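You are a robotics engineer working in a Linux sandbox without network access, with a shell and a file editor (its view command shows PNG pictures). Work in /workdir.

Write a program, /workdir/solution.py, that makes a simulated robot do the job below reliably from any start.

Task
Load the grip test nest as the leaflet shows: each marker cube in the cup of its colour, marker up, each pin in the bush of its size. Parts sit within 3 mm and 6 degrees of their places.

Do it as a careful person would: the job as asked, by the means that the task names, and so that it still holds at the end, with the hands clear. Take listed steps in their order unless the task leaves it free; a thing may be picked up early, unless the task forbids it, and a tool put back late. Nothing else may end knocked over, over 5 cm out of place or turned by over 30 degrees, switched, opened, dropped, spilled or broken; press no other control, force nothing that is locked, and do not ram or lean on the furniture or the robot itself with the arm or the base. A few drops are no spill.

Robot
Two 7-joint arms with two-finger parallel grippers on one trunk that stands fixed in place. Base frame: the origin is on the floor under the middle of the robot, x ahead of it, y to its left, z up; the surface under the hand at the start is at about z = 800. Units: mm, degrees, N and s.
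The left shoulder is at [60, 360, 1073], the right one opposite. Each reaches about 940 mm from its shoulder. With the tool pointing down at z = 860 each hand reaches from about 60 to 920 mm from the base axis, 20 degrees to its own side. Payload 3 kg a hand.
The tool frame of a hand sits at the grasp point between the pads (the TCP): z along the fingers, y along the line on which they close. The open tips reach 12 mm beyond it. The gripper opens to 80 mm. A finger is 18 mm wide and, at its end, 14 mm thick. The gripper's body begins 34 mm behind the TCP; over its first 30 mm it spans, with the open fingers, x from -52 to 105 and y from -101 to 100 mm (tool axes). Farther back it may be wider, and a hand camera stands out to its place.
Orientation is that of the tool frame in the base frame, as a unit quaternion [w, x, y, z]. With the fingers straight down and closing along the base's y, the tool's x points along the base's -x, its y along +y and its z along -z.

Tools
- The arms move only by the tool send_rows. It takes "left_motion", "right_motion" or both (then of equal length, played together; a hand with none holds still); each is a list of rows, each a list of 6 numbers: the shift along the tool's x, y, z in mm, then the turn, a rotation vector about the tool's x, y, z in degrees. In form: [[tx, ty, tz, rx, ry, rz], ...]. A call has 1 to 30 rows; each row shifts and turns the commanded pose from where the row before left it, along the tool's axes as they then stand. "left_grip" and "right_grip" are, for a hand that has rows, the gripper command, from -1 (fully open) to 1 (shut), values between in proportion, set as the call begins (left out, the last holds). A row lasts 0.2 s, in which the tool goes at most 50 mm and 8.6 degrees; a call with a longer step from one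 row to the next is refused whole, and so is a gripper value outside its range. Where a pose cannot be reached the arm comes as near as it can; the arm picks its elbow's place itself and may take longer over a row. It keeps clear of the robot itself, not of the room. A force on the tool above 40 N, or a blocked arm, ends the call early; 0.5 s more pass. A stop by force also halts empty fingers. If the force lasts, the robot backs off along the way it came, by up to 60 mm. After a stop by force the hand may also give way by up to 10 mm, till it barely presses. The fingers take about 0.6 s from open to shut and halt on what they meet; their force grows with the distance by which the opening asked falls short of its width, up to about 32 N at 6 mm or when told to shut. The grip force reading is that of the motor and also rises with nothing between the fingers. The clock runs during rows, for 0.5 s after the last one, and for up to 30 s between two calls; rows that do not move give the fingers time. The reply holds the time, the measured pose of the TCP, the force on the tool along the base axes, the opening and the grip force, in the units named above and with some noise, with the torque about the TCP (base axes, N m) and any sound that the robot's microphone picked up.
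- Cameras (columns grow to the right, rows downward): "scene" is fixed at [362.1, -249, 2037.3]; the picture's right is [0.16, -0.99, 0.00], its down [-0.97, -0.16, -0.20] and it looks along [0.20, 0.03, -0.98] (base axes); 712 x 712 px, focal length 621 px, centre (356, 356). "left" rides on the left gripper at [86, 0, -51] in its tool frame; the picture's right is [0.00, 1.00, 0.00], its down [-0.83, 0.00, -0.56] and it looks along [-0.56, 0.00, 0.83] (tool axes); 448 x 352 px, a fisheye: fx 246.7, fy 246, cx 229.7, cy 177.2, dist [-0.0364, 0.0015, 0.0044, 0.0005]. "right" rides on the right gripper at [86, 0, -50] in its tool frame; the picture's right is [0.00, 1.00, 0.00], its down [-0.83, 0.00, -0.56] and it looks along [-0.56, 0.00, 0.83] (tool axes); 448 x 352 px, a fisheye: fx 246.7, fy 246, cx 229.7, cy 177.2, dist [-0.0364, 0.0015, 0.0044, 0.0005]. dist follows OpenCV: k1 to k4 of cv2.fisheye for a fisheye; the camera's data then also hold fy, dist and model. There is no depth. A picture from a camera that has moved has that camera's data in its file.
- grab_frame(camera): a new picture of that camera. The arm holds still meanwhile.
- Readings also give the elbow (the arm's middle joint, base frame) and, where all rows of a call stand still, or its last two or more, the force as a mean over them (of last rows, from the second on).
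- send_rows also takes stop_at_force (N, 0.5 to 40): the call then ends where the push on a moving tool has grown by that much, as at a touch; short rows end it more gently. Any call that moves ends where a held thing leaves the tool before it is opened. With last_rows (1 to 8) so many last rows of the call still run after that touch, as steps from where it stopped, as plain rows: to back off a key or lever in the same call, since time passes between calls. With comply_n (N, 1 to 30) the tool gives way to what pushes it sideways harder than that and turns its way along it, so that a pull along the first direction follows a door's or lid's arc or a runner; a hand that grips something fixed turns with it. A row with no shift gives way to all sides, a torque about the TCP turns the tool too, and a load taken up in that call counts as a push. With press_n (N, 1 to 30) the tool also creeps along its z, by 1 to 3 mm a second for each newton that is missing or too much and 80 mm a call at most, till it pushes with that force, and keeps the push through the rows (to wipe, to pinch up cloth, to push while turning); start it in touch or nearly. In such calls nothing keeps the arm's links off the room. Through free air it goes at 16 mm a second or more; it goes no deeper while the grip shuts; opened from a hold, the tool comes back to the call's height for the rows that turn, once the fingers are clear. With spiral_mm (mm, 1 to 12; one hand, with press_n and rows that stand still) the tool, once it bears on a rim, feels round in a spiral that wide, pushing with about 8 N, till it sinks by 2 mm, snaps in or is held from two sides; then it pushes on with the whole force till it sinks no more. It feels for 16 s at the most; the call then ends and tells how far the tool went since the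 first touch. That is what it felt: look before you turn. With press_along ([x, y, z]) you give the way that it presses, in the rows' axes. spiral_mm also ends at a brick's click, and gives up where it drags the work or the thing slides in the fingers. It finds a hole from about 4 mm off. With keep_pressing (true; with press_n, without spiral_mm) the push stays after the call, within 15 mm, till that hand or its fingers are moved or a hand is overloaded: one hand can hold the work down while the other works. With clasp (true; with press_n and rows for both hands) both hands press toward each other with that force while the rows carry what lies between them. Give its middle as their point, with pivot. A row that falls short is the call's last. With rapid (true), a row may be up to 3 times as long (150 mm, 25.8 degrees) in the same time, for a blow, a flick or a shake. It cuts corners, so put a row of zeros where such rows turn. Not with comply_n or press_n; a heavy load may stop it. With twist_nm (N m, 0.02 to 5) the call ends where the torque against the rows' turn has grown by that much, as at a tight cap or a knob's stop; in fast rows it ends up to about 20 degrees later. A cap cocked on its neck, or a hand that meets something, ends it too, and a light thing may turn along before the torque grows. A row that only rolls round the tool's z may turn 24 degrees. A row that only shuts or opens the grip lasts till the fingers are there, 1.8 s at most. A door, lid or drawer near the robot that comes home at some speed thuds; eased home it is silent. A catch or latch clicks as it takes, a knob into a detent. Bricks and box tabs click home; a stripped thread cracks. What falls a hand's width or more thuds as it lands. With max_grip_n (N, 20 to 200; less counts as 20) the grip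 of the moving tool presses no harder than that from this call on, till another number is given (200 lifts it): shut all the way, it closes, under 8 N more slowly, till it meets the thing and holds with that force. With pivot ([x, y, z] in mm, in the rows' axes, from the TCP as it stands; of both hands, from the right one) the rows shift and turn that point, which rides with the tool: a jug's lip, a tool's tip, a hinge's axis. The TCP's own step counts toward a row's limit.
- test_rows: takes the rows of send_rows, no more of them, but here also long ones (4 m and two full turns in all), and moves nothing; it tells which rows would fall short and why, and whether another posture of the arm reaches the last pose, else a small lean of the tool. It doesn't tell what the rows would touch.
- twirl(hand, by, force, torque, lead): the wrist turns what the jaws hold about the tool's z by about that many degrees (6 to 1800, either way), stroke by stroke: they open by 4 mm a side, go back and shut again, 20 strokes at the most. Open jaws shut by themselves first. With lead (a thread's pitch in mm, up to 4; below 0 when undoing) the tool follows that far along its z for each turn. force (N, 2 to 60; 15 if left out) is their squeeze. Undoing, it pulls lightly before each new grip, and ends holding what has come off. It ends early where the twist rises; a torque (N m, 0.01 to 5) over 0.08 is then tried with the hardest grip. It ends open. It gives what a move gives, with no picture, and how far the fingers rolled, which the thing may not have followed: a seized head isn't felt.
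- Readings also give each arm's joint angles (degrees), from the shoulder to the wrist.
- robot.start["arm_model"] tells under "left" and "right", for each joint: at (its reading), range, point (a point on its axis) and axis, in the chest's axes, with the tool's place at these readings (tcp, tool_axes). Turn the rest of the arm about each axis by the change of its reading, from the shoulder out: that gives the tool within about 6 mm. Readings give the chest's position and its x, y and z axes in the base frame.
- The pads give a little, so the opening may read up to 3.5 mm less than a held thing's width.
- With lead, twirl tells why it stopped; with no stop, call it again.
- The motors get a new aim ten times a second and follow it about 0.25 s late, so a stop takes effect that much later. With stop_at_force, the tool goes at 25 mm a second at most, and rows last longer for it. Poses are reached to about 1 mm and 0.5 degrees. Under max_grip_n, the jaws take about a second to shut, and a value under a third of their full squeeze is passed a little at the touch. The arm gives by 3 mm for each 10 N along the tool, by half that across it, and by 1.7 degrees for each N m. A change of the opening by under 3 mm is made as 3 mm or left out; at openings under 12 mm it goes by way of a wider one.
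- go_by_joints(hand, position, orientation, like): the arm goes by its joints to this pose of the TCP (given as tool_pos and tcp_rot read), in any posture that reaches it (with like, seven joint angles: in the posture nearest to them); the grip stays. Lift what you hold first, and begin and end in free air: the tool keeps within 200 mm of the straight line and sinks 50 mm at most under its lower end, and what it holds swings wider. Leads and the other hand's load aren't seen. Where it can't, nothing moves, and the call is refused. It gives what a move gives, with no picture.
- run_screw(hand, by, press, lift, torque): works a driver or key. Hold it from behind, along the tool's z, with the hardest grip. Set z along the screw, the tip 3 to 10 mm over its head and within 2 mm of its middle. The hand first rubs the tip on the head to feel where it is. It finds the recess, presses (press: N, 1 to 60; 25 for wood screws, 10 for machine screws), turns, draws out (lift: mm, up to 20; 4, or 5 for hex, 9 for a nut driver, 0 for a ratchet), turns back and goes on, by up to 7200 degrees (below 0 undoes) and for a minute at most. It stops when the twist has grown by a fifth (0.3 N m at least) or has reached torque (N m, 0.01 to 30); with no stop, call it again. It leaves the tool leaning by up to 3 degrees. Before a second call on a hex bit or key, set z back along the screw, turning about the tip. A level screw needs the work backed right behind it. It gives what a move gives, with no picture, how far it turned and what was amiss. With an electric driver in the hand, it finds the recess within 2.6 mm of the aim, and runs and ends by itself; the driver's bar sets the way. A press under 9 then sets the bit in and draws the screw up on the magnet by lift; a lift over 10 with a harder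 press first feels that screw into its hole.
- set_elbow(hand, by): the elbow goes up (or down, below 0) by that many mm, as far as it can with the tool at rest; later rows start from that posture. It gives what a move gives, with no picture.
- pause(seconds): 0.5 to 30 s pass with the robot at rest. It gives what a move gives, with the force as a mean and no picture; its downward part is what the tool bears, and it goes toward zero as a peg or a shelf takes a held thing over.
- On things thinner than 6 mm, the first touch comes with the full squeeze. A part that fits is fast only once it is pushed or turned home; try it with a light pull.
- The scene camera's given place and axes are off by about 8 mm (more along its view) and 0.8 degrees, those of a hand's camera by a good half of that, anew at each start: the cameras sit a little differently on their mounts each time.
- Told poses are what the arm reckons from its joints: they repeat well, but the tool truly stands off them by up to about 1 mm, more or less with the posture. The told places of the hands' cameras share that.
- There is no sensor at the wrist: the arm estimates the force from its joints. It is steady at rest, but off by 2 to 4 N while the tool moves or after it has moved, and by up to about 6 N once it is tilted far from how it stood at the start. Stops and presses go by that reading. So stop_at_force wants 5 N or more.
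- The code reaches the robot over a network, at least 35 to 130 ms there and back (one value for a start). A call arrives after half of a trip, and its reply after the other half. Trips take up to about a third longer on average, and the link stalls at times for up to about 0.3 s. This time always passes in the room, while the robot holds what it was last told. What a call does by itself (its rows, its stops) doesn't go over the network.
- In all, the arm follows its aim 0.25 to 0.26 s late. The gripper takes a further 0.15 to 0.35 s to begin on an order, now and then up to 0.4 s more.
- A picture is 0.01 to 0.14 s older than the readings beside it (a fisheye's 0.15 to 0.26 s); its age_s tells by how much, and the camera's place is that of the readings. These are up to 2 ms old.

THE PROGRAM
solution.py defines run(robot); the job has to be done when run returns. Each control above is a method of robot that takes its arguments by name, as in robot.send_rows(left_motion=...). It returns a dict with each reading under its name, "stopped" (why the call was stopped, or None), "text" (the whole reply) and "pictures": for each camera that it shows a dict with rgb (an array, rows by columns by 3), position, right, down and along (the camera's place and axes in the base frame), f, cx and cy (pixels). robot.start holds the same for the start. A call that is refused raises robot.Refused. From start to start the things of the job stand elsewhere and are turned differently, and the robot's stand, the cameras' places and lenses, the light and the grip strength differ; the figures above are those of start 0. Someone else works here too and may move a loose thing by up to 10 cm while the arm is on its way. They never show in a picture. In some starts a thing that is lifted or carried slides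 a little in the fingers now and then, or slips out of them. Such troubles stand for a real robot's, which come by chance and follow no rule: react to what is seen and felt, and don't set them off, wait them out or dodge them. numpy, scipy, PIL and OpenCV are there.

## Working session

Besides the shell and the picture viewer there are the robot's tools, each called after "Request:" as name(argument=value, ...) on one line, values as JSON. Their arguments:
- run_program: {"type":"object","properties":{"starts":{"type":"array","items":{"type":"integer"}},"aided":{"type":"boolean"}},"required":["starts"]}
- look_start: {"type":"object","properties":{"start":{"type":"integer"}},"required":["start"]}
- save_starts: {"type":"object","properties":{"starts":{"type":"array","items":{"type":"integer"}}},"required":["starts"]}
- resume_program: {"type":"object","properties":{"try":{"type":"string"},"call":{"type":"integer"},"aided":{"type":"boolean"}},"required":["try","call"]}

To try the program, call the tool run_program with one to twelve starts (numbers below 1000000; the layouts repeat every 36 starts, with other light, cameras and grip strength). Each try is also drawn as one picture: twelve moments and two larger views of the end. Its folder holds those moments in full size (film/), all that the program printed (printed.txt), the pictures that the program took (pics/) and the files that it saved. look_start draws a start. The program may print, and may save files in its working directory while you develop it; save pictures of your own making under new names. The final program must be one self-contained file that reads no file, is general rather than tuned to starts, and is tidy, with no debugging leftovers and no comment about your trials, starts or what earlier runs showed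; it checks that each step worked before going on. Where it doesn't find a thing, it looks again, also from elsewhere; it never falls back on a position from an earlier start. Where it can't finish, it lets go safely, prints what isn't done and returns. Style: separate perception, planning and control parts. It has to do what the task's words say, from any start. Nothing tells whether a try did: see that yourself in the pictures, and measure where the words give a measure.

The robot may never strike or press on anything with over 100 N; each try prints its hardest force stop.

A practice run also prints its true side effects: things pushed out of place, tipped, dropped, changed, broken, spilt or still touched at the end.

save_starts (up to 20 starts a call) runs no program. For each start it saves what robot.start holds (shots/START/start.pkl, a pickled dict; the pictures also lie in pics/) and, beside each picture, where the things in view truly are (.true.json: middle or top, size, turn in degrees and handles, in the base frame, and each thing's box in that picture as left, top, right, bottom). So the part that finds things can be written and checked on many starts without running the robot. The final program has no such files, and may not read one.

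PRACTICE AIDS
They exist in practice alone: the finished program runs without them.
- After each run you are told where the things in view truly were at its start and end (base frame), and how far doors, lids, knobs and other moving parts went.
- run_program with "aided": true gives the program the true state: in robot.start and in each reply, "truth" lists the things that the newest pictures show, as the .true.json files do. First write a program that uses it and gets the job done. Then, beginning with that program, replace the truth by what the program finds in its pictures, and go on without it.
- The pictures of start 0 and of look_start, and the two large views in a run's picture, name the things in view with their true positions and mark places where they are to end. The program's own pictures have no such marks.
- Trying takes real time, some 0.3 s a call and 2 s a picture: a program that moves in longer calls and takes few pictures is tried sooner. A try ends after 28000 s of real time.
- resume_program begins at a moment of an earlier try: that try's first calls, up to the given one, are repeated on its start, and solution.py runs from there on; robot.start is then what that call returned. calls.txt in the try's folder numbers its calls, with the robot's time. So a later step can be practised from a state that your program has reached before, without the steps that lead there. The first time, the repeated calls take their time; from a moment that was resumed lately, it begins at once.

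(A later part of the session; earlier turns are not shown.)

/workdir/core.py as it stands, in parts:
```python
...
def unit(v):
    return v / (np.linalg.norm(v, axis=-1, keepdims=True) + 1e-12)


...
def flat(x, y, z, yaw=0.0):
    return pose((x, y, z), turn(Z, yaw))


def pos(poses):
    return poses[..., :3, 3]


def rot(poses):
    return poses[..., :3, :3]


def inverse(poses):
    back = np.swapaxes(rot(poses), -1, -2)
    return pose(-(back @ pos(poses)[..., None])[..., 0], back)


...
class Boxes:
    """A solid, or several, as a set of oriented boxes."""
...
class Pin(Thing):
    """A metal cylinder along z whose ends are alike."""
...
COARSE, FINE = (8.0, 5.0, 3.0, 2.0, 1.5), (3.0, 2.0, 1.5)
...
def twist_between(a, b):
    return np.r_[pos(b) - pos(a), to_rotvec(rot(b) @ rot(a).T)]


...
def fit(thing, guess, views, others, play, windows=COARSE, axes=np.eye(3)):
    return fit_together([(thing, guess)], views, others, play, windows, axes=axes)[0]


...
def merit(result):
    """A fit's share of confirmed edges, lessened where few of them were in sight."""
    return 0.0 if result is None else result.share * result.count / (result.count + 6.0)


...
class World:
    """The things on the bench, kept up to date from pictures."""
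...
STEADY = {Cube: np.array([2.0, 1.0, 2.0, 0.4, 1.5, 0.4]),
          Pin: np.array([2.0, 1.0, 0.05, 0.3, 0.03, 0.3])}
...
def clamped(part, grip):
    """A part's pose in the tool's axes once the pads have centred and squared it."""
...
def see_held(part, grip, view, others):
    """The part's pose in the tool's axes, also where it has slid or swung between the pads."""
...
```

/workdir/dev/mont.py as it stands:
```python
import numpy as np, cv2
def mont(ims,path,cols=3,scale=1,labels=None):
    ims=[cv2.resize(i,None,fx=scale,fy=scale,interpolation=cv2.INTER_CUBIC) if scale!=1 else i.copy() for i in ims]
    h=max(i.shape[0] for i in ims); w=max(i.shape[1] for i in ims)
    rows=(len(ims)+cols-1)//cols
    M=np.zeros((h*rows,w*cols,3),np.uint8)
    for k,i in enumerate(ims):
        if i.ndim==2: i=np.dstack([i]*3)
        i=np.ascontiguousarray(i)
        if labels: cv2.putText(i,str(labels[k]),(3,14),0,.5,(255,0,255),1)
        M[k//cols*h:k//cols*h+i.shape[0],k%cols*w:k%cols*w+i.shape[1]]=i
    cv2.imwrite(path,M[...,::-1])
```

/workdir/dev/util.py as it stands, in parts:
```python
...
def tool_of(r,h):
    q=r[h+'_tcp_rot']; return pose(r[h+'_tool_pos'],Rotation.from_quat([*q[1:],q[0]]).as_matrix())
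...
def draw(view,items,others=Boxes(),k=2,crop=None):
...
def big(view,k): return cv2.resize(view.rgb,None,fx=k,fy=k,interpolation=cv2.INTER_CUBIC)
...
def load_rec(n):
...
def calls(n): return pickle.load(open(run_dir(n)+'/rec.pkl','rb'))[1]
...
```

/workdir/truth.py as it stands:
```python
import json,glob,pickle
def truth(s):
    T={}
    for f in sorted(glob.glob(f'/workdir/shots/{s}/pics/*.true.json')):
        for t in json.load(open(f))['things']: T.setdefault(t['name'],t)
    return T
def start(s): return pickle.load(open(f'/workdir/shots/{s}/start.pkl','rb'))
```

```bash
cd /workdir && sed -n 575,680p runs/021_start26/log.txt | cut -c1-230
```

```text
PLACE orange seat=True cost 7.9 [ 596.06 -290.7   831.02] y-137.6 t0.0
#391 720s r 30 [583.7, -281.7, 931.3] [-116.    51.8    0.1] w 37.4 F [-1.1, -3.9, -0.9] q [ -8   8   8 137  83  45  46]   
#392 721s r 5 [587.8, -298.4, 926.1] [-137.9   61.4    0.5] w 37.4 F [-2.5, -2.2, 1.4] q [ -9   7   8 142 116  41  32]   
#393 pic right
   held orange [-2.82 -0.18 14.02] d [-0.4  -0.18 -0.46 -0.08  0.13 -0.03] m0.92 n66 1.1s
   sight nest 1 [ 696.85 -257.57  800.07] y-107.4 t0.2 m0.94 n176 d [-0.08  1.08  0.05  0.13  0.19  0.16] 0.1s
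#394 727s r 16 [588.6, -297.7, 861.5] [-137.6   61.8    0.2] w 37.4 F [-2.9, -4.1, 1.8] q [ -9  17   7 139 122  45  21] ['stop_at_force']  
#395 pic right
   held orange [-2.83 -0.17 14.04] d [-0.01  0.01  0.01 -0.04  0.01 -0.04] m0.92 n66 1.0s
   sight nest 1 [ 697.29 -258.31  800.5 ] y-107.5 t0.1 m0.89 n140 d [ 0.44 -0.73  0.43 -0.13 -0.05 -0.08] 0.1s
#396 729s r 3 [588.1, -297.5, 859.6] [-137.6   61.8    0.2] w 37.4 F [-2.9, -4.5, 2.0] q [ -9  18   7 139 122  45  21]   
#397 730s r 3 [588.8, -297.5, 857.2] [-137.6   61.8    0.2] w 37.4 F [-2.5, -4.5, 1.7] q [ -9  18   7 139 122  45  21]   
#398 732s r 3 [588.5, -298.1, 856.0] [-137.6   61.8    0.2] w 37.4 F [-1.3, -4.4, 0.7] q [ -9  18   7 139 122  46  21]   
#399 734s r 13 [588.2, -298.0, 841.0] [-137.6   61.8    0.2] w 37.4 F [-0.9, -4.0, 1.2] q [ -9  21   7 138 124  46  19] ['stop_at_force'] stopped in row 10 (right hand): the force on the tool change 
#400 736s r 4 [588.6, -298.9, 841.2] [-137.6   61.8    0.2] w 50.4 F [-1.3, -4.0, 0.5] q [ -9  21   7 138 123  46  19] ['right_grip']  
#401 738s r 7 [588.7, -298.4, 906.2] [-137.5   61.8    0.3] w 50.4 F [-2.4, -3.2, 0.2] q [ -9  10   8 141 118  43  28]   
#402 pic right
   sight nest 1 [ 697.3  -257.93  800.33] y-107.5 t0.2 m0.90 n178 d [ 0.01  0.37 -0.17  0.15  0.03 -0.02] 0.2s
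   sight orange 1 [ 597.14 -290.64  832.16] y-137.4 t2.1 m0.92 n66 d [ 0.59 -0.47  0.63  1.72 -1.21  0.12] 0.1s
   marker orange same 0.90281206 0.90281206
   CHECK orange [0.98 2.11]
#404 743s r 20 [319.4, -619.3, 1121.0] [-30.    0.    0.4] w 50.4 F [-1.3, -0.1, -1.2] q [-26 -36 -16 144 -10  71  -6]   
#405 744s r 0 [320.1, -620.1, 1120.1] [-30.1  -0.2  -0.1] w 50.4 F [-2.2, -1.5, -1.5] q [-19 -37 -22 144 -14  72  -2] ['hand', 'position', 'orientation', 'like']  
#406 pic scene
   sight bench 1 [ 883.74 -556.2   800.  ] y-89.7 t0.0 m0.92 n72 d [ 0.02  0.52  0.    0.   -0.   -0.09] 0.0s
   sight nest 1 [ 697.06 -258.25  800.  ] y-107.5 t0.0 m0.90 n204 d [-0.24 -0.31 -0.33 -0.15 -0.16 -0.03] 0.2s
   sight rack 1 [627.02  84.77 800.  ] y-75.8 t0.0 m0.81 n171 d [-0.95 -0.17  0.25  0.07  0.06  0.29] 0.1s
   sight pin block 1 [818.49 381.03 800.  ] y-95.0 t0.0 m0.91 n174 d [ 0.54 -2.24  0.    0.   -0.   -0.83] 0.1s
PLAN copper left cost 10.6 open 33 0.4s
#408 750s l 17 [815.1, 341.5, 919.2] [-49.    0.   -0.1] w 32.5 F [0.5, 0.5, 1.4] q [  4  47  -4  70   3  63 -49] ['left_grip']  
#409 pic left
   sight pin block 1 [817.88 380.61 800.65] y-94.5 t0.4 m0.80 n116 d [-0.07 -2.65  0.65 -0.12  0.34 -0.31] 0.1s
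   sight copper 1 [815.52 338.16 835.83] y-94.5 t0.1 m0.87 n40 d [ 0.7  -0.66 -0.93  0.05 -0.29  0.  ] 0.1s
#410 751s l 4 [815.2, 338.1, 904.7] [-49.5   0.   -0.1] w 32.5 F [0.4, 1.1, 0.4] q [  4  48  -4  70   3  62 -49]   
#411 756s l 18 [815.6, 337.7, 850.7] [-49.5   0.   -0.1] w 32.5 F [-0.5, 1.1, 0.5] q [  4  53  -3  71   3  57 -49] ['stop_at_force']  
#412 758s l 6 [815.7, 337.9, 850.9] [-49.5  -0.   -0.3] w 20.6 F [-1.0, 1.7, 0.6] q [  4  53  -3  71   3  57 -49] ['left_grip']  
#413 759s l 5 [815.5, 337.8, 887.0] [-49.5   0.   -0.1] w 20.6 F [0.5, -0.4, -2.2] q [  4  50  -3  71   3  60 -49]   
PLACE copper seat=False cost 10.1 [ 480. -100.  830.] y-104.9 t0.0
#415 765s l 23 [479.6, -99.7, 903.9] [-60.2   0.1   0.6] w 20.6 F [1.3, 0.0, -1.9] q [ 39  25   9 111  -4  45 -10]   
#416 pic left
   held copper [-3.56 -2.08 23.43] d [-3.95 -2.08  8.73 -0.28 -4.68 -0.04] m0.63 n36 0.8s
#417 769s l 11 [480.8, -97.4, 863.4] [-60.1   4.4   0.2] w 20.6 F [1.0, 3.5, 0.2] q [ 40  30   8 108  -7  47  -8] ['stop_at_force']  
#418 771s l 11 [480.9, -97.5, 845.5] [-60.1   4.4   0.2] w 20.6 F [-0.5, 2.6, 4.1] q [ 40  32   8 107  -7  45  -8] ['stop_at_force']  
#419 773s l 5 [481.3, -97.5, 877.3] [-60.1   4.8   0.1] w 20.6 F [-1.9, 0.2, -2.3] q [ 42  29   6 107  -5  49  -9]   
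SETBACK it did not come to rest at the height of its place
PLACE copper seat=False cost 10.3 [ 480. -100.  830.] y-64.9 t0.0
#421 776s l 9 [479.1, -97.9, 897.7] [-20.2   4.7   0.1] w 20.6 F [-0.3, -0.9, -2.3] q [ 46  27   2 108   2  50  26]   
#422 pic left
   held copper [-3.62 -2.09 23.42] d [-0.06 -0.   -0.01 -0.1   0.   -0.01] m0.63 n36 0.9s
#423 779s l 10 [479.3, -97.3, 861.9] [-19.7   4.2   0.4] w 20.6 F [0.5, 0.0, -0.4] q [ 45  30   2 108   2  45  26] ['stop_at_force']  
#424 782s l 10 [479.3, -97.3, 845.6] [-19.7   4.2   0.4] w 20.6 F [0.6, -1.8, 1.0] q [ 45  32   2 108   2  44  26] ['stop_at_force']  
#425 784s l 5 [479.8, -97.6, 878.3] [-19.7   4.2   0.4] w 20.6 F [0.0, 0.8, -3.7] q [ 45  28   2 108   2  47  26]   
SETBACK it did not come to rest at the height of its place
PLACE copper seat=False cost 10.5 [ 480. -100.  830.] y-144.9 t0.0
#427 787s l 15 [482.6, -98.7, 909.3] [-99.8   4.6   0.5] w 20.6 F [-0.9, -0.5, -1.6] q [ 36  26  13 107 -12  51 -44]   
#428 pic left
   held copper [-3.65 -2.16 23.42] d [-0.03 -0.07 -0.   -0.25  0.   -0.02] m0.59 n35 1.0s
#429 792s l 13 [481.9, -99.0, 862.7] [-100.2    5.     0.9] w 20.6 F [1.6, 2.1, -1.1] q [ 36  31  13 107 -14  47 -43] ['stop_at_force']  
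#430 794s l 10 [482.4, -99.0, 845.6] [-100.2    5.     0.8] w 20.6 F [-0.8, 0.5, 2.1] q [ 36  33  12 107 -14  45 -42] ['stop_at_force']  
#431 796s l 5 [482.1, -98.4, 878.0] [-100.2    5.     0.9] w 20.6 F [-0.8, 1.3, -4.0] q [ 36  29  13 107 -13  48 -43]   
SETBACK it did not come to rest at the height of its place
PLACE copper seat=False cost 10.6 [ 480. -100.  830.] y-24.9 t0.0
#433 801s l 20 [478.0, -99.0, 897.2] [19.7  4.7  0.8] w 20.6 F [1.3, -0.3, -3.0] q [ 49  25  -3 110   8  46  61]   
#434 pic left
   held copper [-3.53 -2.11 23.42] d [ 0.12  0.05  0.01  0.22 -0.    0.02] m0.64 n37 0.9s
#435 804s l 10 [478.1, -98.2, 862.3] [20.2  4.8  0.4] w 20.6 F [-0.9, -1.9, 0.1] q [ 49  29  -2 110   8  42  61] ['stop_at_force']  
#436 807s l 10 [478.2, -98.6, 845.6] [20.2  4.8  0.4] w 20.6 F [1.3, -0.2, 0.1] q [ 49  31  -2 110   9  41  60] ['stop_at_force']  
#437 809s l 5 [477.8, -98.4, 877.8] [20.2  4.8  0.4] w 20.6 F [1.1, 1.1, -3.5] q [ 49  27  -2 110   8  44  61]   
SETBACK it did not come to rest at the height of its place
PLACE copper seat=False cost 10.7 [ 480. -100.  830.] y175.1 t0.0
#439 814s l 25 [482.2, -100.1, 909.3] [-140.     4.8    0.6] w 20.6 F [0.0, 1.3, -2.9] q [ 31  26  19 109 -18  48 -80]   
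#440 pic left
   held copper [-3.61 -2.1  23.42] d [-0.08  0.01 -0.01 -0.23  0.   -0.02] m0.51 n30 0.9s
#441 819s l 13 [482.6, -101.4, 862.7] [-140.     4.8    0.6] w 20.6 F [-0.5, 0.5, -1.1] q [ 32  31  17 110 -20  43 -78] ['stop_at_force']  
#442 821s l 10 [482.3, -101.2, 845.5] [-140.     4.8    0.6] w 20.6 F [-0.1, 0.6, 0.7] q [ 32  33  17 109 -21  42 -77] ['stop_at_force']  
#443 823s l 5 [482.3, -101.6, 877.9] [-140.     4.8    0.6] w 20.6 F [2.3, -1.0, -3.3] q [ 31  29  18 109 -20  45 -78]   
SETBACK it did not come to rest at the height of its place
PLACE copper seat=False cost 10.8 [ 480. -100.  830.] y15.1 t0.0
#445 830s l 30 [477.8, -99.4, 897.0] [59.8  4.8  0.5] w 20.6 F [-2.1, 1.6, -1.6] q [ 55  25  -8 113  12  42  98]   
#446 831s l 1 [477.7, -99.5, 897.2] [59.7  4.8  0.5] w 20.6 F [-1.9, 1.7, -1.5] q [ 55  25  -8 113  12  42  98]   
#447 pic left
   held copper [-3.53 -2.13 23.43] d [ 0.08 -0.03  0.01  0.06 -0.    0.  ] m0.61 n35 1.0s
#448 834s l 10 [476.8, -101.0, 863.4] [60.   4.8  0.4] w 20.6 F [-0.2, 1.8, -1.4] q [ 54  28  -8 113  13  38  98] ['stop_at_force']  
#449 837s l 11 [477.5, -100.8, 845.9] [60.   4.8  0.5] w 20.6 F [2.3, 0.5, 2.5] q [ 56  30  -9 112  15  36  96] ['stop_at_force']  
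#450 839s l 5 [476.2, -100.4, 876.9] [60.2  4.9  0.4] w 20.6 F [0.2, 0.0, -4.4] q [ 56  27  -9 113  14  40  98]   
SETBACK it did not come to rest at the height of its place
PLACE copper seat=False cost 11.0 [ 480. -100.  830.] y135.1 t0.0
#452 846s l 30 [481.5, -102.2, 903.5] [-148.8    4.8    0.3] w 20.6 F [1.2, 0.0, 0.0] q [ 30  26  20 110 -19  46 -88]   
#453 848s l 6 [482.5, -102.2, 897.8] [180.    5.    0.3] w 20.6 F [0.7, 0.8, -0.2] q [  25   27   25  112  -23   42 -116]   
#454 pic left
   held copper [-3.61 -2.15 23.41] d [-0.09 -0.02 -0.01 -0.09  0.   -0.01] m0.60 n35 1.2s
#455 852s l 10 [481.5, -103.2, 862.2] [180.    4.8   0.9] w 20.6 F [1.5, 1.1, 0.7] q [  26   31   23  112  -25   40 -114] ['stop_at_force']  
#456 854s l 10 [481.4, -102.8, 845.5] [180.    4.8   0.8] w 20.6 F [-0.7, 1.7, 2.6] q [  26   33   22  111  -26   38 -114] ['stop_at_force']  
#457 856s l 5 [481.6, -103.0, 877.3] [-179.9    4.8    0.9] w 20.6 F [-1.1, 1.2, -5.0] q [  25   29   24  112  -24   41 -115]   
SETBACK it did not come to rest at the height of its place
PLACE copper seat=False cost 11.3 [ 480. -100.  830.] y95.1 t0.0
#459 858s l 9 [479.7, -102.8, 897.7] [140.1   4.6   0.6] w 20.6 F [0.6, 1.1, -2.7] q [  16   29   34  113  -26   41 -155]   
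#460 pic left
   held copper [-3.63 -2.19 23.41] d [-0.02 -0.04 -0.   -0.08  0.   -0.01] m0.64 n37 1.1s
#461 862s l 10 [479.3, -102.9, 862.6] [139.7   5.    0.5] w 20.6 F [-0.8, 0.4, -1.0] q [  18   32   30  114  -28   37 -154] ['stop_at_force']  
#462 865s l 10 [479.0, -102.9, 845.7] [139.7   5.    0.5] w 20.6 F [0.8, -1.4, 3.4] q [  19   34   29  113  -30   35 -153] ['stop_at_force']  
#463 866s l 5 [478.9, -103.0, 877.7] [139.7   5.    0.5] w 20.6 F [-0.5, 0.2, -3.4] q [  18   30   32  114  -27   38 -154]   
SETBACK it did not come to rest at the height of its place
PLACE copper seat=False cost 11.3 [460.   0. 830.] y-84.9 t0.0
#465 873s l 28 [460.5, 2.3, 898.1] [-39.8   4.9   0.6] w 20.6 F [0.9, -1.9, -3.0] q [ 33  15   9 126  -2  44   3]   
#466 pic left
```

```bash
cd /workdir && cat src/b_shapes.py | sed -n 1,387p
```

```text
# ======================================================================================
# The things: their solid shapes, and the edges that they show to a camera.
# ======================================================================================

TABLE_Z = 800.0
ORDER = ("blue", "yellow", "red", "green", "orange", "copper", "steel", "brass")
HUES = {"blue": (-126, 25), "yellow": (45, 10), "red": (3, 9), "green": (129, 25),
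        "orange": (20, 8), "copper": (21, 10), "brass": (40, 10)}  # middle and spread
HUE_AXES = np.array([[1.0, -0.5, -0.5], [0.0, 0.866, -0.866]])
MARKERS = {"blue": "11011 01110 01010 01011 11100", "yellow": "11100 00101 10110 01001 11011",
           "red": "10110 01101 11001 00111 10010", "green": "01101 10011 00110 11100 01011",
           "orange": "00111 11010 01001 10101 01110"}
BENCH_MARKER = "011100 001000 100100 000001 010010 111011"
PIN_RADII = {"copper": 10.5, "steel": 6.5, "brass": 8.5}

BRIGHTER = np.ones(3) / 3.0
EITHER_WAY = np.zeros(3)

# Samples of edges: where they are, their direction, a direction into their inner side and how
# the colour changes toward that side (EITHER_WAY where that depends on light and background).
Edges = namedtuple("Edges", "points along inward contrast")


def edges(points, along, inward, contrast):
    return Edges(*np.broadcast_arrays(points, along, inward, contrast))


def join_edges(groups):
    return Edges(*(np.concatenate(field) for field in zip(*groups)))


def place_edges(group, frame):
    return Edges(transform(frame, group.points), group.along @ rot(frame).T,
                 group.inward @ rot(frame).T, group.contrast)


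def pick_edges(group, keep):
    return Edges(*(field[keep] for field in group))


def line(middle, along, half, inward, contrast, count=7):
    steps = np.linspace(-half, half, count)[:, None]
    return edges(middle + steps * along, along, inward, contrast)


def circle(centre, radius, contrast, count=20):
    """A level circle, whose inner side is toward its centre."""
    outward = turn(Z, np.arange(count) * 360.0 / count) @ X
    return edges(centre + radius * outward, np.cross(Z, outward), -outward, contrast)


def tint(name):
    """The change of colour from grey toward a thing's own."""
    if name not in HUES:
        return EITHER_WAY
    return unit(turn(Z, HUES[name][0])[:2, 0] @ HUE_AXES)


def box_edges(half, eye, outline, crease, count=7):
    """The outline and the creases of a box round the origin."""
    groups = []
    for i, j in ((0, 1), (0, 2), (1, 2)):
        along = np.eye(3)[3 - i - j]
        for a, b in itertools.product(np.outer((1, -1), np.eye(3)[i]), np.outer((1, -1), np.eye(3)[j])):
            middle = (a + b) * half
            facing = np.array([a, b]) @ unit(eye - middle)
            if facing.max() > 0.12 and np.abs(facing).min() > 0.03:
                inward = -b if facing[0] > facing[1] else -a
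                contrast = crease if facing.min() > 0 else outline
                groups.append(line(middle, along, 0.8 * half @ along, inward, contrast, count))
    return join_edges(groups)


class Marker:
    """A square black and white pattern in the plane z = 0, with a black frame on white."""

    def __init__(self, rows, side):
        self.bits = np.array([[int(c) for c in row] for row in rows.split()], np.uint8)
        self.side = side
        cells = np.pad(np.pad(self.bits, 1), 1, constant_values=1).astype(float)
        step, mid = side / (len(cells) - 2), (len(cells) - 1) / 2
        groups = []
        for (di, dj), across, along in (((0, 1), X, Y), ((1, 0), -Y, X)):
            for (i, j), change in np.ndenumerate(np.diff(cells, axis=dj)):
                if change:
                    middle = step * np.array([j + dj / 2 - mid, mid - i - di / 2, 0.0])
                    groups.append(edges(middle[None], along, across * change, BRIGHTER))
        self.pattern = join_edges(groups)
        rows, columns = np.indices(cells.shape).reshape(2, -1)
        self.centres = step * np.c_[columns - mid, mid - rows, 0 * rows]
        self.white = cells.ravel() > 0
        self.corners = side / 2 * np.array([[-1, 1, 0], [1, 1, 0], [1, -1, 0], [-1, -1, 0]])


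class Thing:
    """Something on the bench: its pose (None while not known) and the thing that holds it."""

    solid = Boxes()
    convex, round = True, False

    def __init__(self, name):
        self.name, self.pose, self.holder = name, None, None
        self.store = None  # the holder in which it belongs before the job
        self.whereabouts = None  # the point at which it was last seen or felt

    def edges(self, eye):
        """The edges that face an eye; both in the thing's own axes."""
        raise NotImplementedError


class Die(Thing):
    """The coloured body of a cube, whichever way its marker faces."""

    HALF = 19.0
    solid = Boxes(np.eye(4), [HALF] * 3)

    def width(self, grip):
        return 2 * self.HALF

    def edges(self, eye):
        return box_edges(np.full(3, self.HALF - 0.35), eye, tint(self.name), EITHER_WAY, 9)


class Cube(Die):
    """A die with its marker on the face toward +z."""

    def __init__(self, name):
        super().__init__(name)
        self.marker = Marker(MARKERS[name], 28.0)

    def misfit(self, place, wanted):
        """How far, in mm and degrees, the cube at one pose is from another."""
        return apart(place, wanted)

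    def drop(self, place):
        """How far its lowest point lies below its middle."""
        return self.HALF * np.abs(rot(place)[2]).sum()

    def edges(self, eye):
        body = super().edges(eye)
        if unit(eye - self.HALF * Z)[2] < 0.2:
            return pick_edges(body, body.contrast.any(1))
        body = pick_edges(body, body.contrast.any(1) & (body.points[:, 2] < self.HALF - 1))
        return join_edges([body, place_edges(self.marker.pattern, pose(self.HALF * Z))])


class Pin(Thing):
    """A metal cylinder along z whose ends are alike."""

    HALF = 30.0
    CHAMFER = 0.8
    round = True

    def __init__(self, name):
        super().__init__(name)
        self.radius = PIN_RADII[name]
        self.solid = Boxes.column(self.radius, (-self.HALF, self.HALF))

    @staticmethod
    def by_its_ends(grip):
        return abs(grip[1, 2]) > 0.8

    def width(self, grip):
        """Its size between the pads, given its pose in the tool's axes."""
        return 2 * (self.HALF if self.by_its_ends(grip) else self.radius)

    def misfit(self, place, wanted):
        """How far, in mm and degrees, the pin at one pose is from another."""
        angle = angle_between(rot(place)[:, 2], rot(wanted)[:, 2])
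        return np.linalg.norm(pos(place) - pos(wanted)), min(angle, 180.0 - angle)

    def drop(self, place):
        """How far its lowest point lies below its middle."""
        return self.HALF * abs(place[2, 2]) + self.radius * np.hypot(*place[:2, 2])

    def edges(self, eye):
        groups, colour = [], tint(self.name)
        off_axis = np.hypot(*eye[:2])
        if off_axis > 2 * self.radius:
            spread = np.degrees(np.arccos(self.radius / off_axis))
            for outward in turn(Z, [spread, -spread]) @ (eye * (1, 1, 0) / off_axis):
                groups.append(line(self.radius * outward, Z, self.HALF - 3, -outward, colour, 19))
        for end in (Z, -Z):
            rim = circle(end * (self.HALF - self.CHAMFER / 2), self.radius - self.CHAMFER / 2, colour)
            sight = unit(eye - rim.points)
            wall, cap = -np.sum(sight * rim.inward, 1), sight @ end
            far_side = pick_edges(rim, (wall < -0.1) & (cap > 0.1))
            near_side = pick_edges(rim, (wall > 0.1) & (cap < -0.05))
            crease = pick_edges(rim, (wall > 0.1) & (cap > 0.35))
            groups += [far_side, edges(near_side.points, near_side.along, -end, colour),
                       edges(*crease[:3], EITHER_WAY)]
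        return join_edges(groups)


class Nest(Thing):
    """The plate with its cups and bushes; the origin is on the table under its middle."""

    PLATE = (98.0, 125.0, 8.0)
    CUPS = {"blue": (0.0, -25.5, 842.0, 45.0), "yellow": (-61.0, 35.5, 826.0, 30.0),
            "red": (61.0, 35.5, 826.0, 0.0), "green": (-61.0, -86.5, 812.0, 15.0),
            "orange": (61.0, -86.5, 812.0, -30.0)}
    CUP_INNER, CUP_OUTER, CUP_DEPTH = 20.25, 23.6, 12.0
    BUSHES = {"copper": (-60.0, 102.45), "steel": (0.0, 102.45), "brass": (60.0, 102.45)}
    BUSH_PLAY, BUSH_WALL, BUSH_TOP, BUSH_FLOOR = 0.35, 4.4, 29.4, 8.0
    convex = False

    def __init__(self):
        super().__init__("nest")
        self.filled = set()
        x, y, top = self.PLATE
        inner, outer = self.CUP_INNER, self.CUP_OUTER
        solids = [Boxes.span((-x, x), (-y, y), (0, top))]
        for name in self.CUPS:
            floor = self.cup(name)
            solids.append(Boxes.span((-outer, outer), (-outer, outer), (-pos(floor)[2], 0), floor))
            solids += [Boxes.span((inner, outer), (-outer, outer), (0, self.CUP_DEPTH),
                                  floor @ flat(0, 0, 0, a)) for a in (0, 90, 180, 270)]
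        for name, place in self.BUSHES.items():
            solids.append(Boxes.column(self.bore(name) + self.BUSH_WALL, (0, self.BUSH_TOP),
                                       flat(*place, 0)))
        self.solid = Boxes.join(solids)

    def cup(self, name):
        x, y, floor, yaw = self.CUPS[name]
        return flat(x, y, floor - TABLE_Z, yaw)

    def bore(self, name):
        return PIN_RADII[name] + self.BUSH_PLAY

    def slot(self, part):
        """Where a part belongs, in the nest's axes."""
        if part.name in self.CUPS:
            return self.cup(part.name) @ pose(part.HALF * Z)
        return flat(*self.BUSHES[part.name], self.BUSH_FLOOR + part.HALF)

    def seat(self, part):
        return self.pose @ self.slot(part)

    def depth(self, part):
        """How deep a part sits in its seat."""
        return self.CUP_DEPTH if part.name in self.CUPS else self.BUSH_TOP - self.BUSH_FLOOR

    def edges(self, eye):
        groups = []
        for name, quarter in itertools.product(self.CUPS, (0, 90, 180, 270)):
            frame = self.cup(name) @ flat(0, 0, 0, quarter)
            groups.append(place_edges(self.wall_edges(name, transform(inverse(frame), eye)), frame))
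        for name, place in self.BUSHES.items():
            top = np.array([*place, self.BUSH_TOP])
            outer = circle(top, self.bore(name) + self.BUSH_WALL, -BRIGHTER)
            wall = -np.sum(unit(eye - outer.points) * outer.inward, 1)
            groups += [pick_edges(outer, wall < -0.03),
                       edges(*pick_edges(outer, wall > 0.15)[:3], BRIGHTER)]
            if name not in self.filled:
                groups.append(circle(top, self.bore(name), -BRIGHTER))
        return join_edges(groups)

    def wall_edges(self, name, eye):
        """Where the colour of the cup wall at +x ends, on its outer and its inner side."""
        groups, top = [], self.CUP_DEPTH * Z
        for x, outward in ((self.CUP_OUTER, X), (self.CUP_INNER, -X)):
            if (eye - x * X) @ outward > 0:
                groups.append(line(x * X, Y, 15.0, Z - outward, tint(name)))
            else:
                groups.append(line(x * X + top, Y, 15.0, -outward, tint(name)))
        return join_edges(groups[:1] if name in self.filled else groups)


class PinBlock(Thing):
    """The block in which the pins are stored; the origin is on the table under its middle."""

    HALVES = np.array([65.0, 25.0, 15.0])
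    HOLES = {"copper": 42.0, "steel": 0.0, "brass": -42.0}
    FLOOR = 6.0
    solid = Boxes(pose(HALVES[2] * Z), HALVES)

    def __init__(self):
        super().__init__("pin block")

    def slot(self, pin):
        """A pin in its hole, in the block's axes."""
        return flat(self.HOLES[pin.name], 0, self.FLOOR + pin.HALF)

    def edges(self, eye):
        middle = self.HALVES[2] * Z
        body = box_edges(self.HALVES - 0.3, eye - middle, EITHER_WAY, EITHER_WAY, 12)
        return place_edges(body, pose(middle))


class Rack(Thing):
    """The tray with six pockets for cubes; the origin is on the table under its middle."""

    HALVES = np.array([110.0, 77.0, 11.0])
    PITCH, POCKET, FLOOR = 66.0, 22.0, 8.0
    POCKETS = {"yellow": (-66.0, 33.0), "orange": (0.0, 33.0),
               "red": (-66.0, -33.0), "green": (0.0, -33.0)}
    convex = False

    def __init__(self):
        super().__init__("rack")
        (x, y, _), top, rib = self.HALVES, 2 * self.HALVES[2], self.PITCH / 2 - self.POCKET
        solids = [Boxes.span((-x, x), (-y, y), (0, self.FLOOR))]
        solids += [Boxes.span((-x, x), (v - rib, v + rib), (0, top)) for v in (-66, 0, 66)]
        solids += [Boxes.span((u - rib, u + rib), (-y, y), (0, top)) for u in (-99, -33, 33, 99)]
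        self.solid = Boxes.join(solids)

    def slot(self, cube):
        """A cube in its pocket, in the rack's axes."""
        return flat(*self.POCKETS[cube.name], self.FLOOR + cube.HALF)

    def edges(self, eye):
        middle = self.HALVES[2] * Z
        groups = [place_edges(box_edges(self.HALVES, eye - middle, EITHER_WAY, EITHER_WAY, 12),
                              pose(middle))]
        for u, v, out in itertools.product((-66, 0, 66), (-33, 33), (X, Y, -X, -Y)):
            rim = np.array([u, v, 2 * self.HALVES[2]]) + self.POCKET * out
            groups.append(line(rim, np.cross(Z, out), 14.0, out, BRIGHTER, 4))
        return join_edges(groups)


class Group(Thing):
    """A holder with its contents, which hide some of its edges and may add their own."""

    convex = False

    def __init__(self, holder, contents, with_edges):
        super().__init__(holder.name)
        members = [(holder, np.eye(4)), *contents]
        self.shown = members if with_edges else members[:1]
        self.solid = Boxes.join(thing.solid.placed(place) for thing, place in members)

    def edges(self, eye):
        return join_edges(place_edges(thing.edges(transform(inverse(place), eye)), place)
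                          for thing, place in self.shown)


class Bench(Thing):
    """The bench and its furniture, in the axes of the large marker in its corner."""

    TOP = Boxes.span((-1193, 56), (-630, 255), (-30, 0))
    SIDE_STAND = Boxes.span((56, 400), (-240, 320), (-30, 0))
    marker = Marker(BENCH_MARKER, 82.0)
    MARGIN = 12.0  # by which the outlines below may be too wide
    solid = Boxes.join([
        Boxes.span((-484, -54), (0, 40), (0, 300), pose((0, 23, 0), turn(X, -28))),  # leaflet
        Boxes.span((-13, 13), (-75, 75), (0, 17), flat(-506, 97, 0, -6.5)),  # pen
        Boxes.span((-842, -570), (-6, 150), (0, 50)),  # console
        Boxes.span((-835, -580), (20, 120), (0, 80)),  # its controls
        Boxes.span((-842, -570), (110, 160), (0, 125)),  # its display
        Boxes.span((-65, 65), (-50, 50), (0, 15), flat(-891, -277, 0, 4)),  # chequered board
        Boxes.span((-1186, -1006), (-348, -118), (0, 18)),  # scale
        Boxes.span((-1065, -1017), (-343, -295), (0, 26)),  # its button
        Boxes.span((-1156, -1052), (-80, -4), (0, 32)),  # sponge
        Boxes.span((-1166, -1071), (15, 105), (0, 260)),  # spray bottle
        Boxes.span((-1186, -936), (175, 255), (0, 115))])  # socket

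    def __init__(self):
        super().__init__("bench")

    def edges(self, eye):
        return self.marker.pattern


TABLE = Boxes.span((0, 1600), (-1600, 1600), (TABLE_Z - 300, TABLE_Z))

# The hand, in the tool's axes.
PALM = Boxes.span((-25, 25), (-103, 103), (-56, -34))
WRIST = Boxes.join([Boxes.span((-32, 32), (-107, 107), (-155, -56)),
                    Boxes.span((-53, -28), (-19, 19), (-86, -43)),
                    Boxes.span((-47, 47), (-47, 47), (-270, -100))])
BETWEEN_FINGERS = Boxes.span((-25, 25), (-25, 25), (-40, -4))
FOREARM_AT_REST = Boxes.span((-160, 560), (-130, 130), (-400, -140))
CAMERA = pose((86.0, 0.0, -51.0), turn(Y, -34.0))
CAMERA_BODY = (Boxes.span((-14, 14), (-14, 14), (-26, 1), CAMERA)
               + Boxes.span((30, 90), (-8, 8), (-105, -62)))


def gripper(opening):
    return Boxes.join([PALM, WRIST, CAMERA_BODY, fingers(opening)])


def fingers(opening):
    steps = ((9.5, (0, 15), (-10, 12)), (10, (7, 21), (-18, -10)), (11, (9, 27), (-35, -18)))
    return Boxes.join(Boxes.span((-x, x), side * (opening / 2 + np.array(ys)), zs)
                      for side in (1, -1) for x, ys, zs in steps)
```

```bash
cd /workdir/dev && export OMP_NUM_THREADS=1 OPENBLAS_NUM_THREADS=1 && cat > /tmp/a.py <<'E'
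from util import *
V,M=load_rec((21,26))
p=Pin('copper')
ims=[]
for n in (416,422,428):
    v=V[n]
    ims.append(big(v,2)[200:704,200:700])
cv2.imwrite('/workdir/v/a.png',np.hstack(ims)[...,::-1])
E
cp /tmp/a.py t_a.py; timeout 200 python t_a.py
```

```text
(no output)
```

View /workdir/v/a.png

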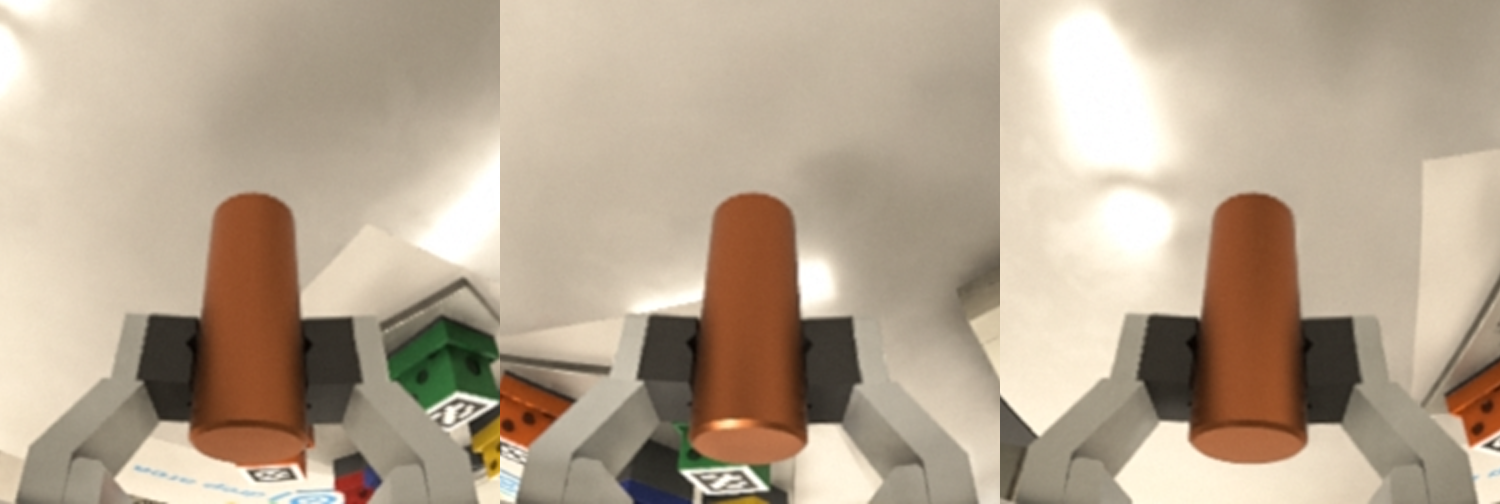

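```bash
cd /workdir/dev && export OMP_NUM_THREADS=1 OPENBLAS_NUM_THREADS=1 && grep -n "calib\|held copper\|held steel\|held brass" ../runs/021_start26/log.txt | cut -c1-200 | (head -8; echo; tail -12); cat > t_a.py <<'E'
from util import *
V,M=load_rec((21,26))
C=calls((21,26))
p=Pin('copper')
t0=tool_of(C[411-1][2],'left'); place=flat(815.52,338.16,836,0)
g0=clamped(p,inverse(t0)@place); print(pos(g0))
v=V[416]
w=World()
g1=see_held(p,g0,v,Boxes()); print(pos(g1),twist_between(g0,g1))
ims=[]
for g in (g0,g1):
    ims.append(draw(v,[(p,v.tool@g)],k=3)[500:1056,450:950])
down = unit(-rot(v.tool)[2] * (1, 0, 1))
axes = rot(v.tool) @ np.c_[np.cross(Y, down), Y, down]
b=fit(p, v.tool @ g0, [v], Boxes(), STEADY[Pin], COARSE[1:], axes); print(merit(b),pos(inverse(v.tool)@b.pose))
ims.append(draw(v,[(p,b.pose)],k=3)[500:1056,450:950])
cv2.imwrite('/workdir/v/a.png',np.hstack(ims)[...,::-1])
E
timeout 200 python t_a.py
```

```text
18:   calib True [ 6.16  0.49  2.07 -0.22  0.17 -0.15]
43:   calib True [ 1.66  0.01  3.16  0.39 -0.34 -0.44]
54:   calib scene [-4.47  4.56 -9.97 -0.32  0.1   0.57]
615:   held copper [-3.56 -2.08 23.43] d [-3.95 -2.08  8.73 -0.28 -4.68 -0.04] m0.63 n36 0.8s
623:   held copper [-3.62 -2.09 23.42] d [-0.06 -0.   -0.01 -0.1   0.   -0.01] m0.63 n36 0.9s
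631:   held copper [-3.65 -2.16 23.42] d [-0.03 -0.07 -0.   -0.25  0.   -0.02] m0.59 n35 1.0s
639:   held copper [-3.53 -2.11 23.42] d [ 0.12  0.05  0.01  0.22 -0.    0.02] m0.64 n37 0.9s
647:   held copper [-3.61 -2.1  23.42] d [-0.08  0.01 -0.01 -0.23  0.   -0.02] m0.51 n30 0.9s

[ 0.39  0.   14.7 ]
[ 2.21 -1.74 14.7 ] [ 1.82 -1.74 -0.    0.48  0.    0.  ]
0.4899521531100478 [ 1.87 -1.61 14.69]
```

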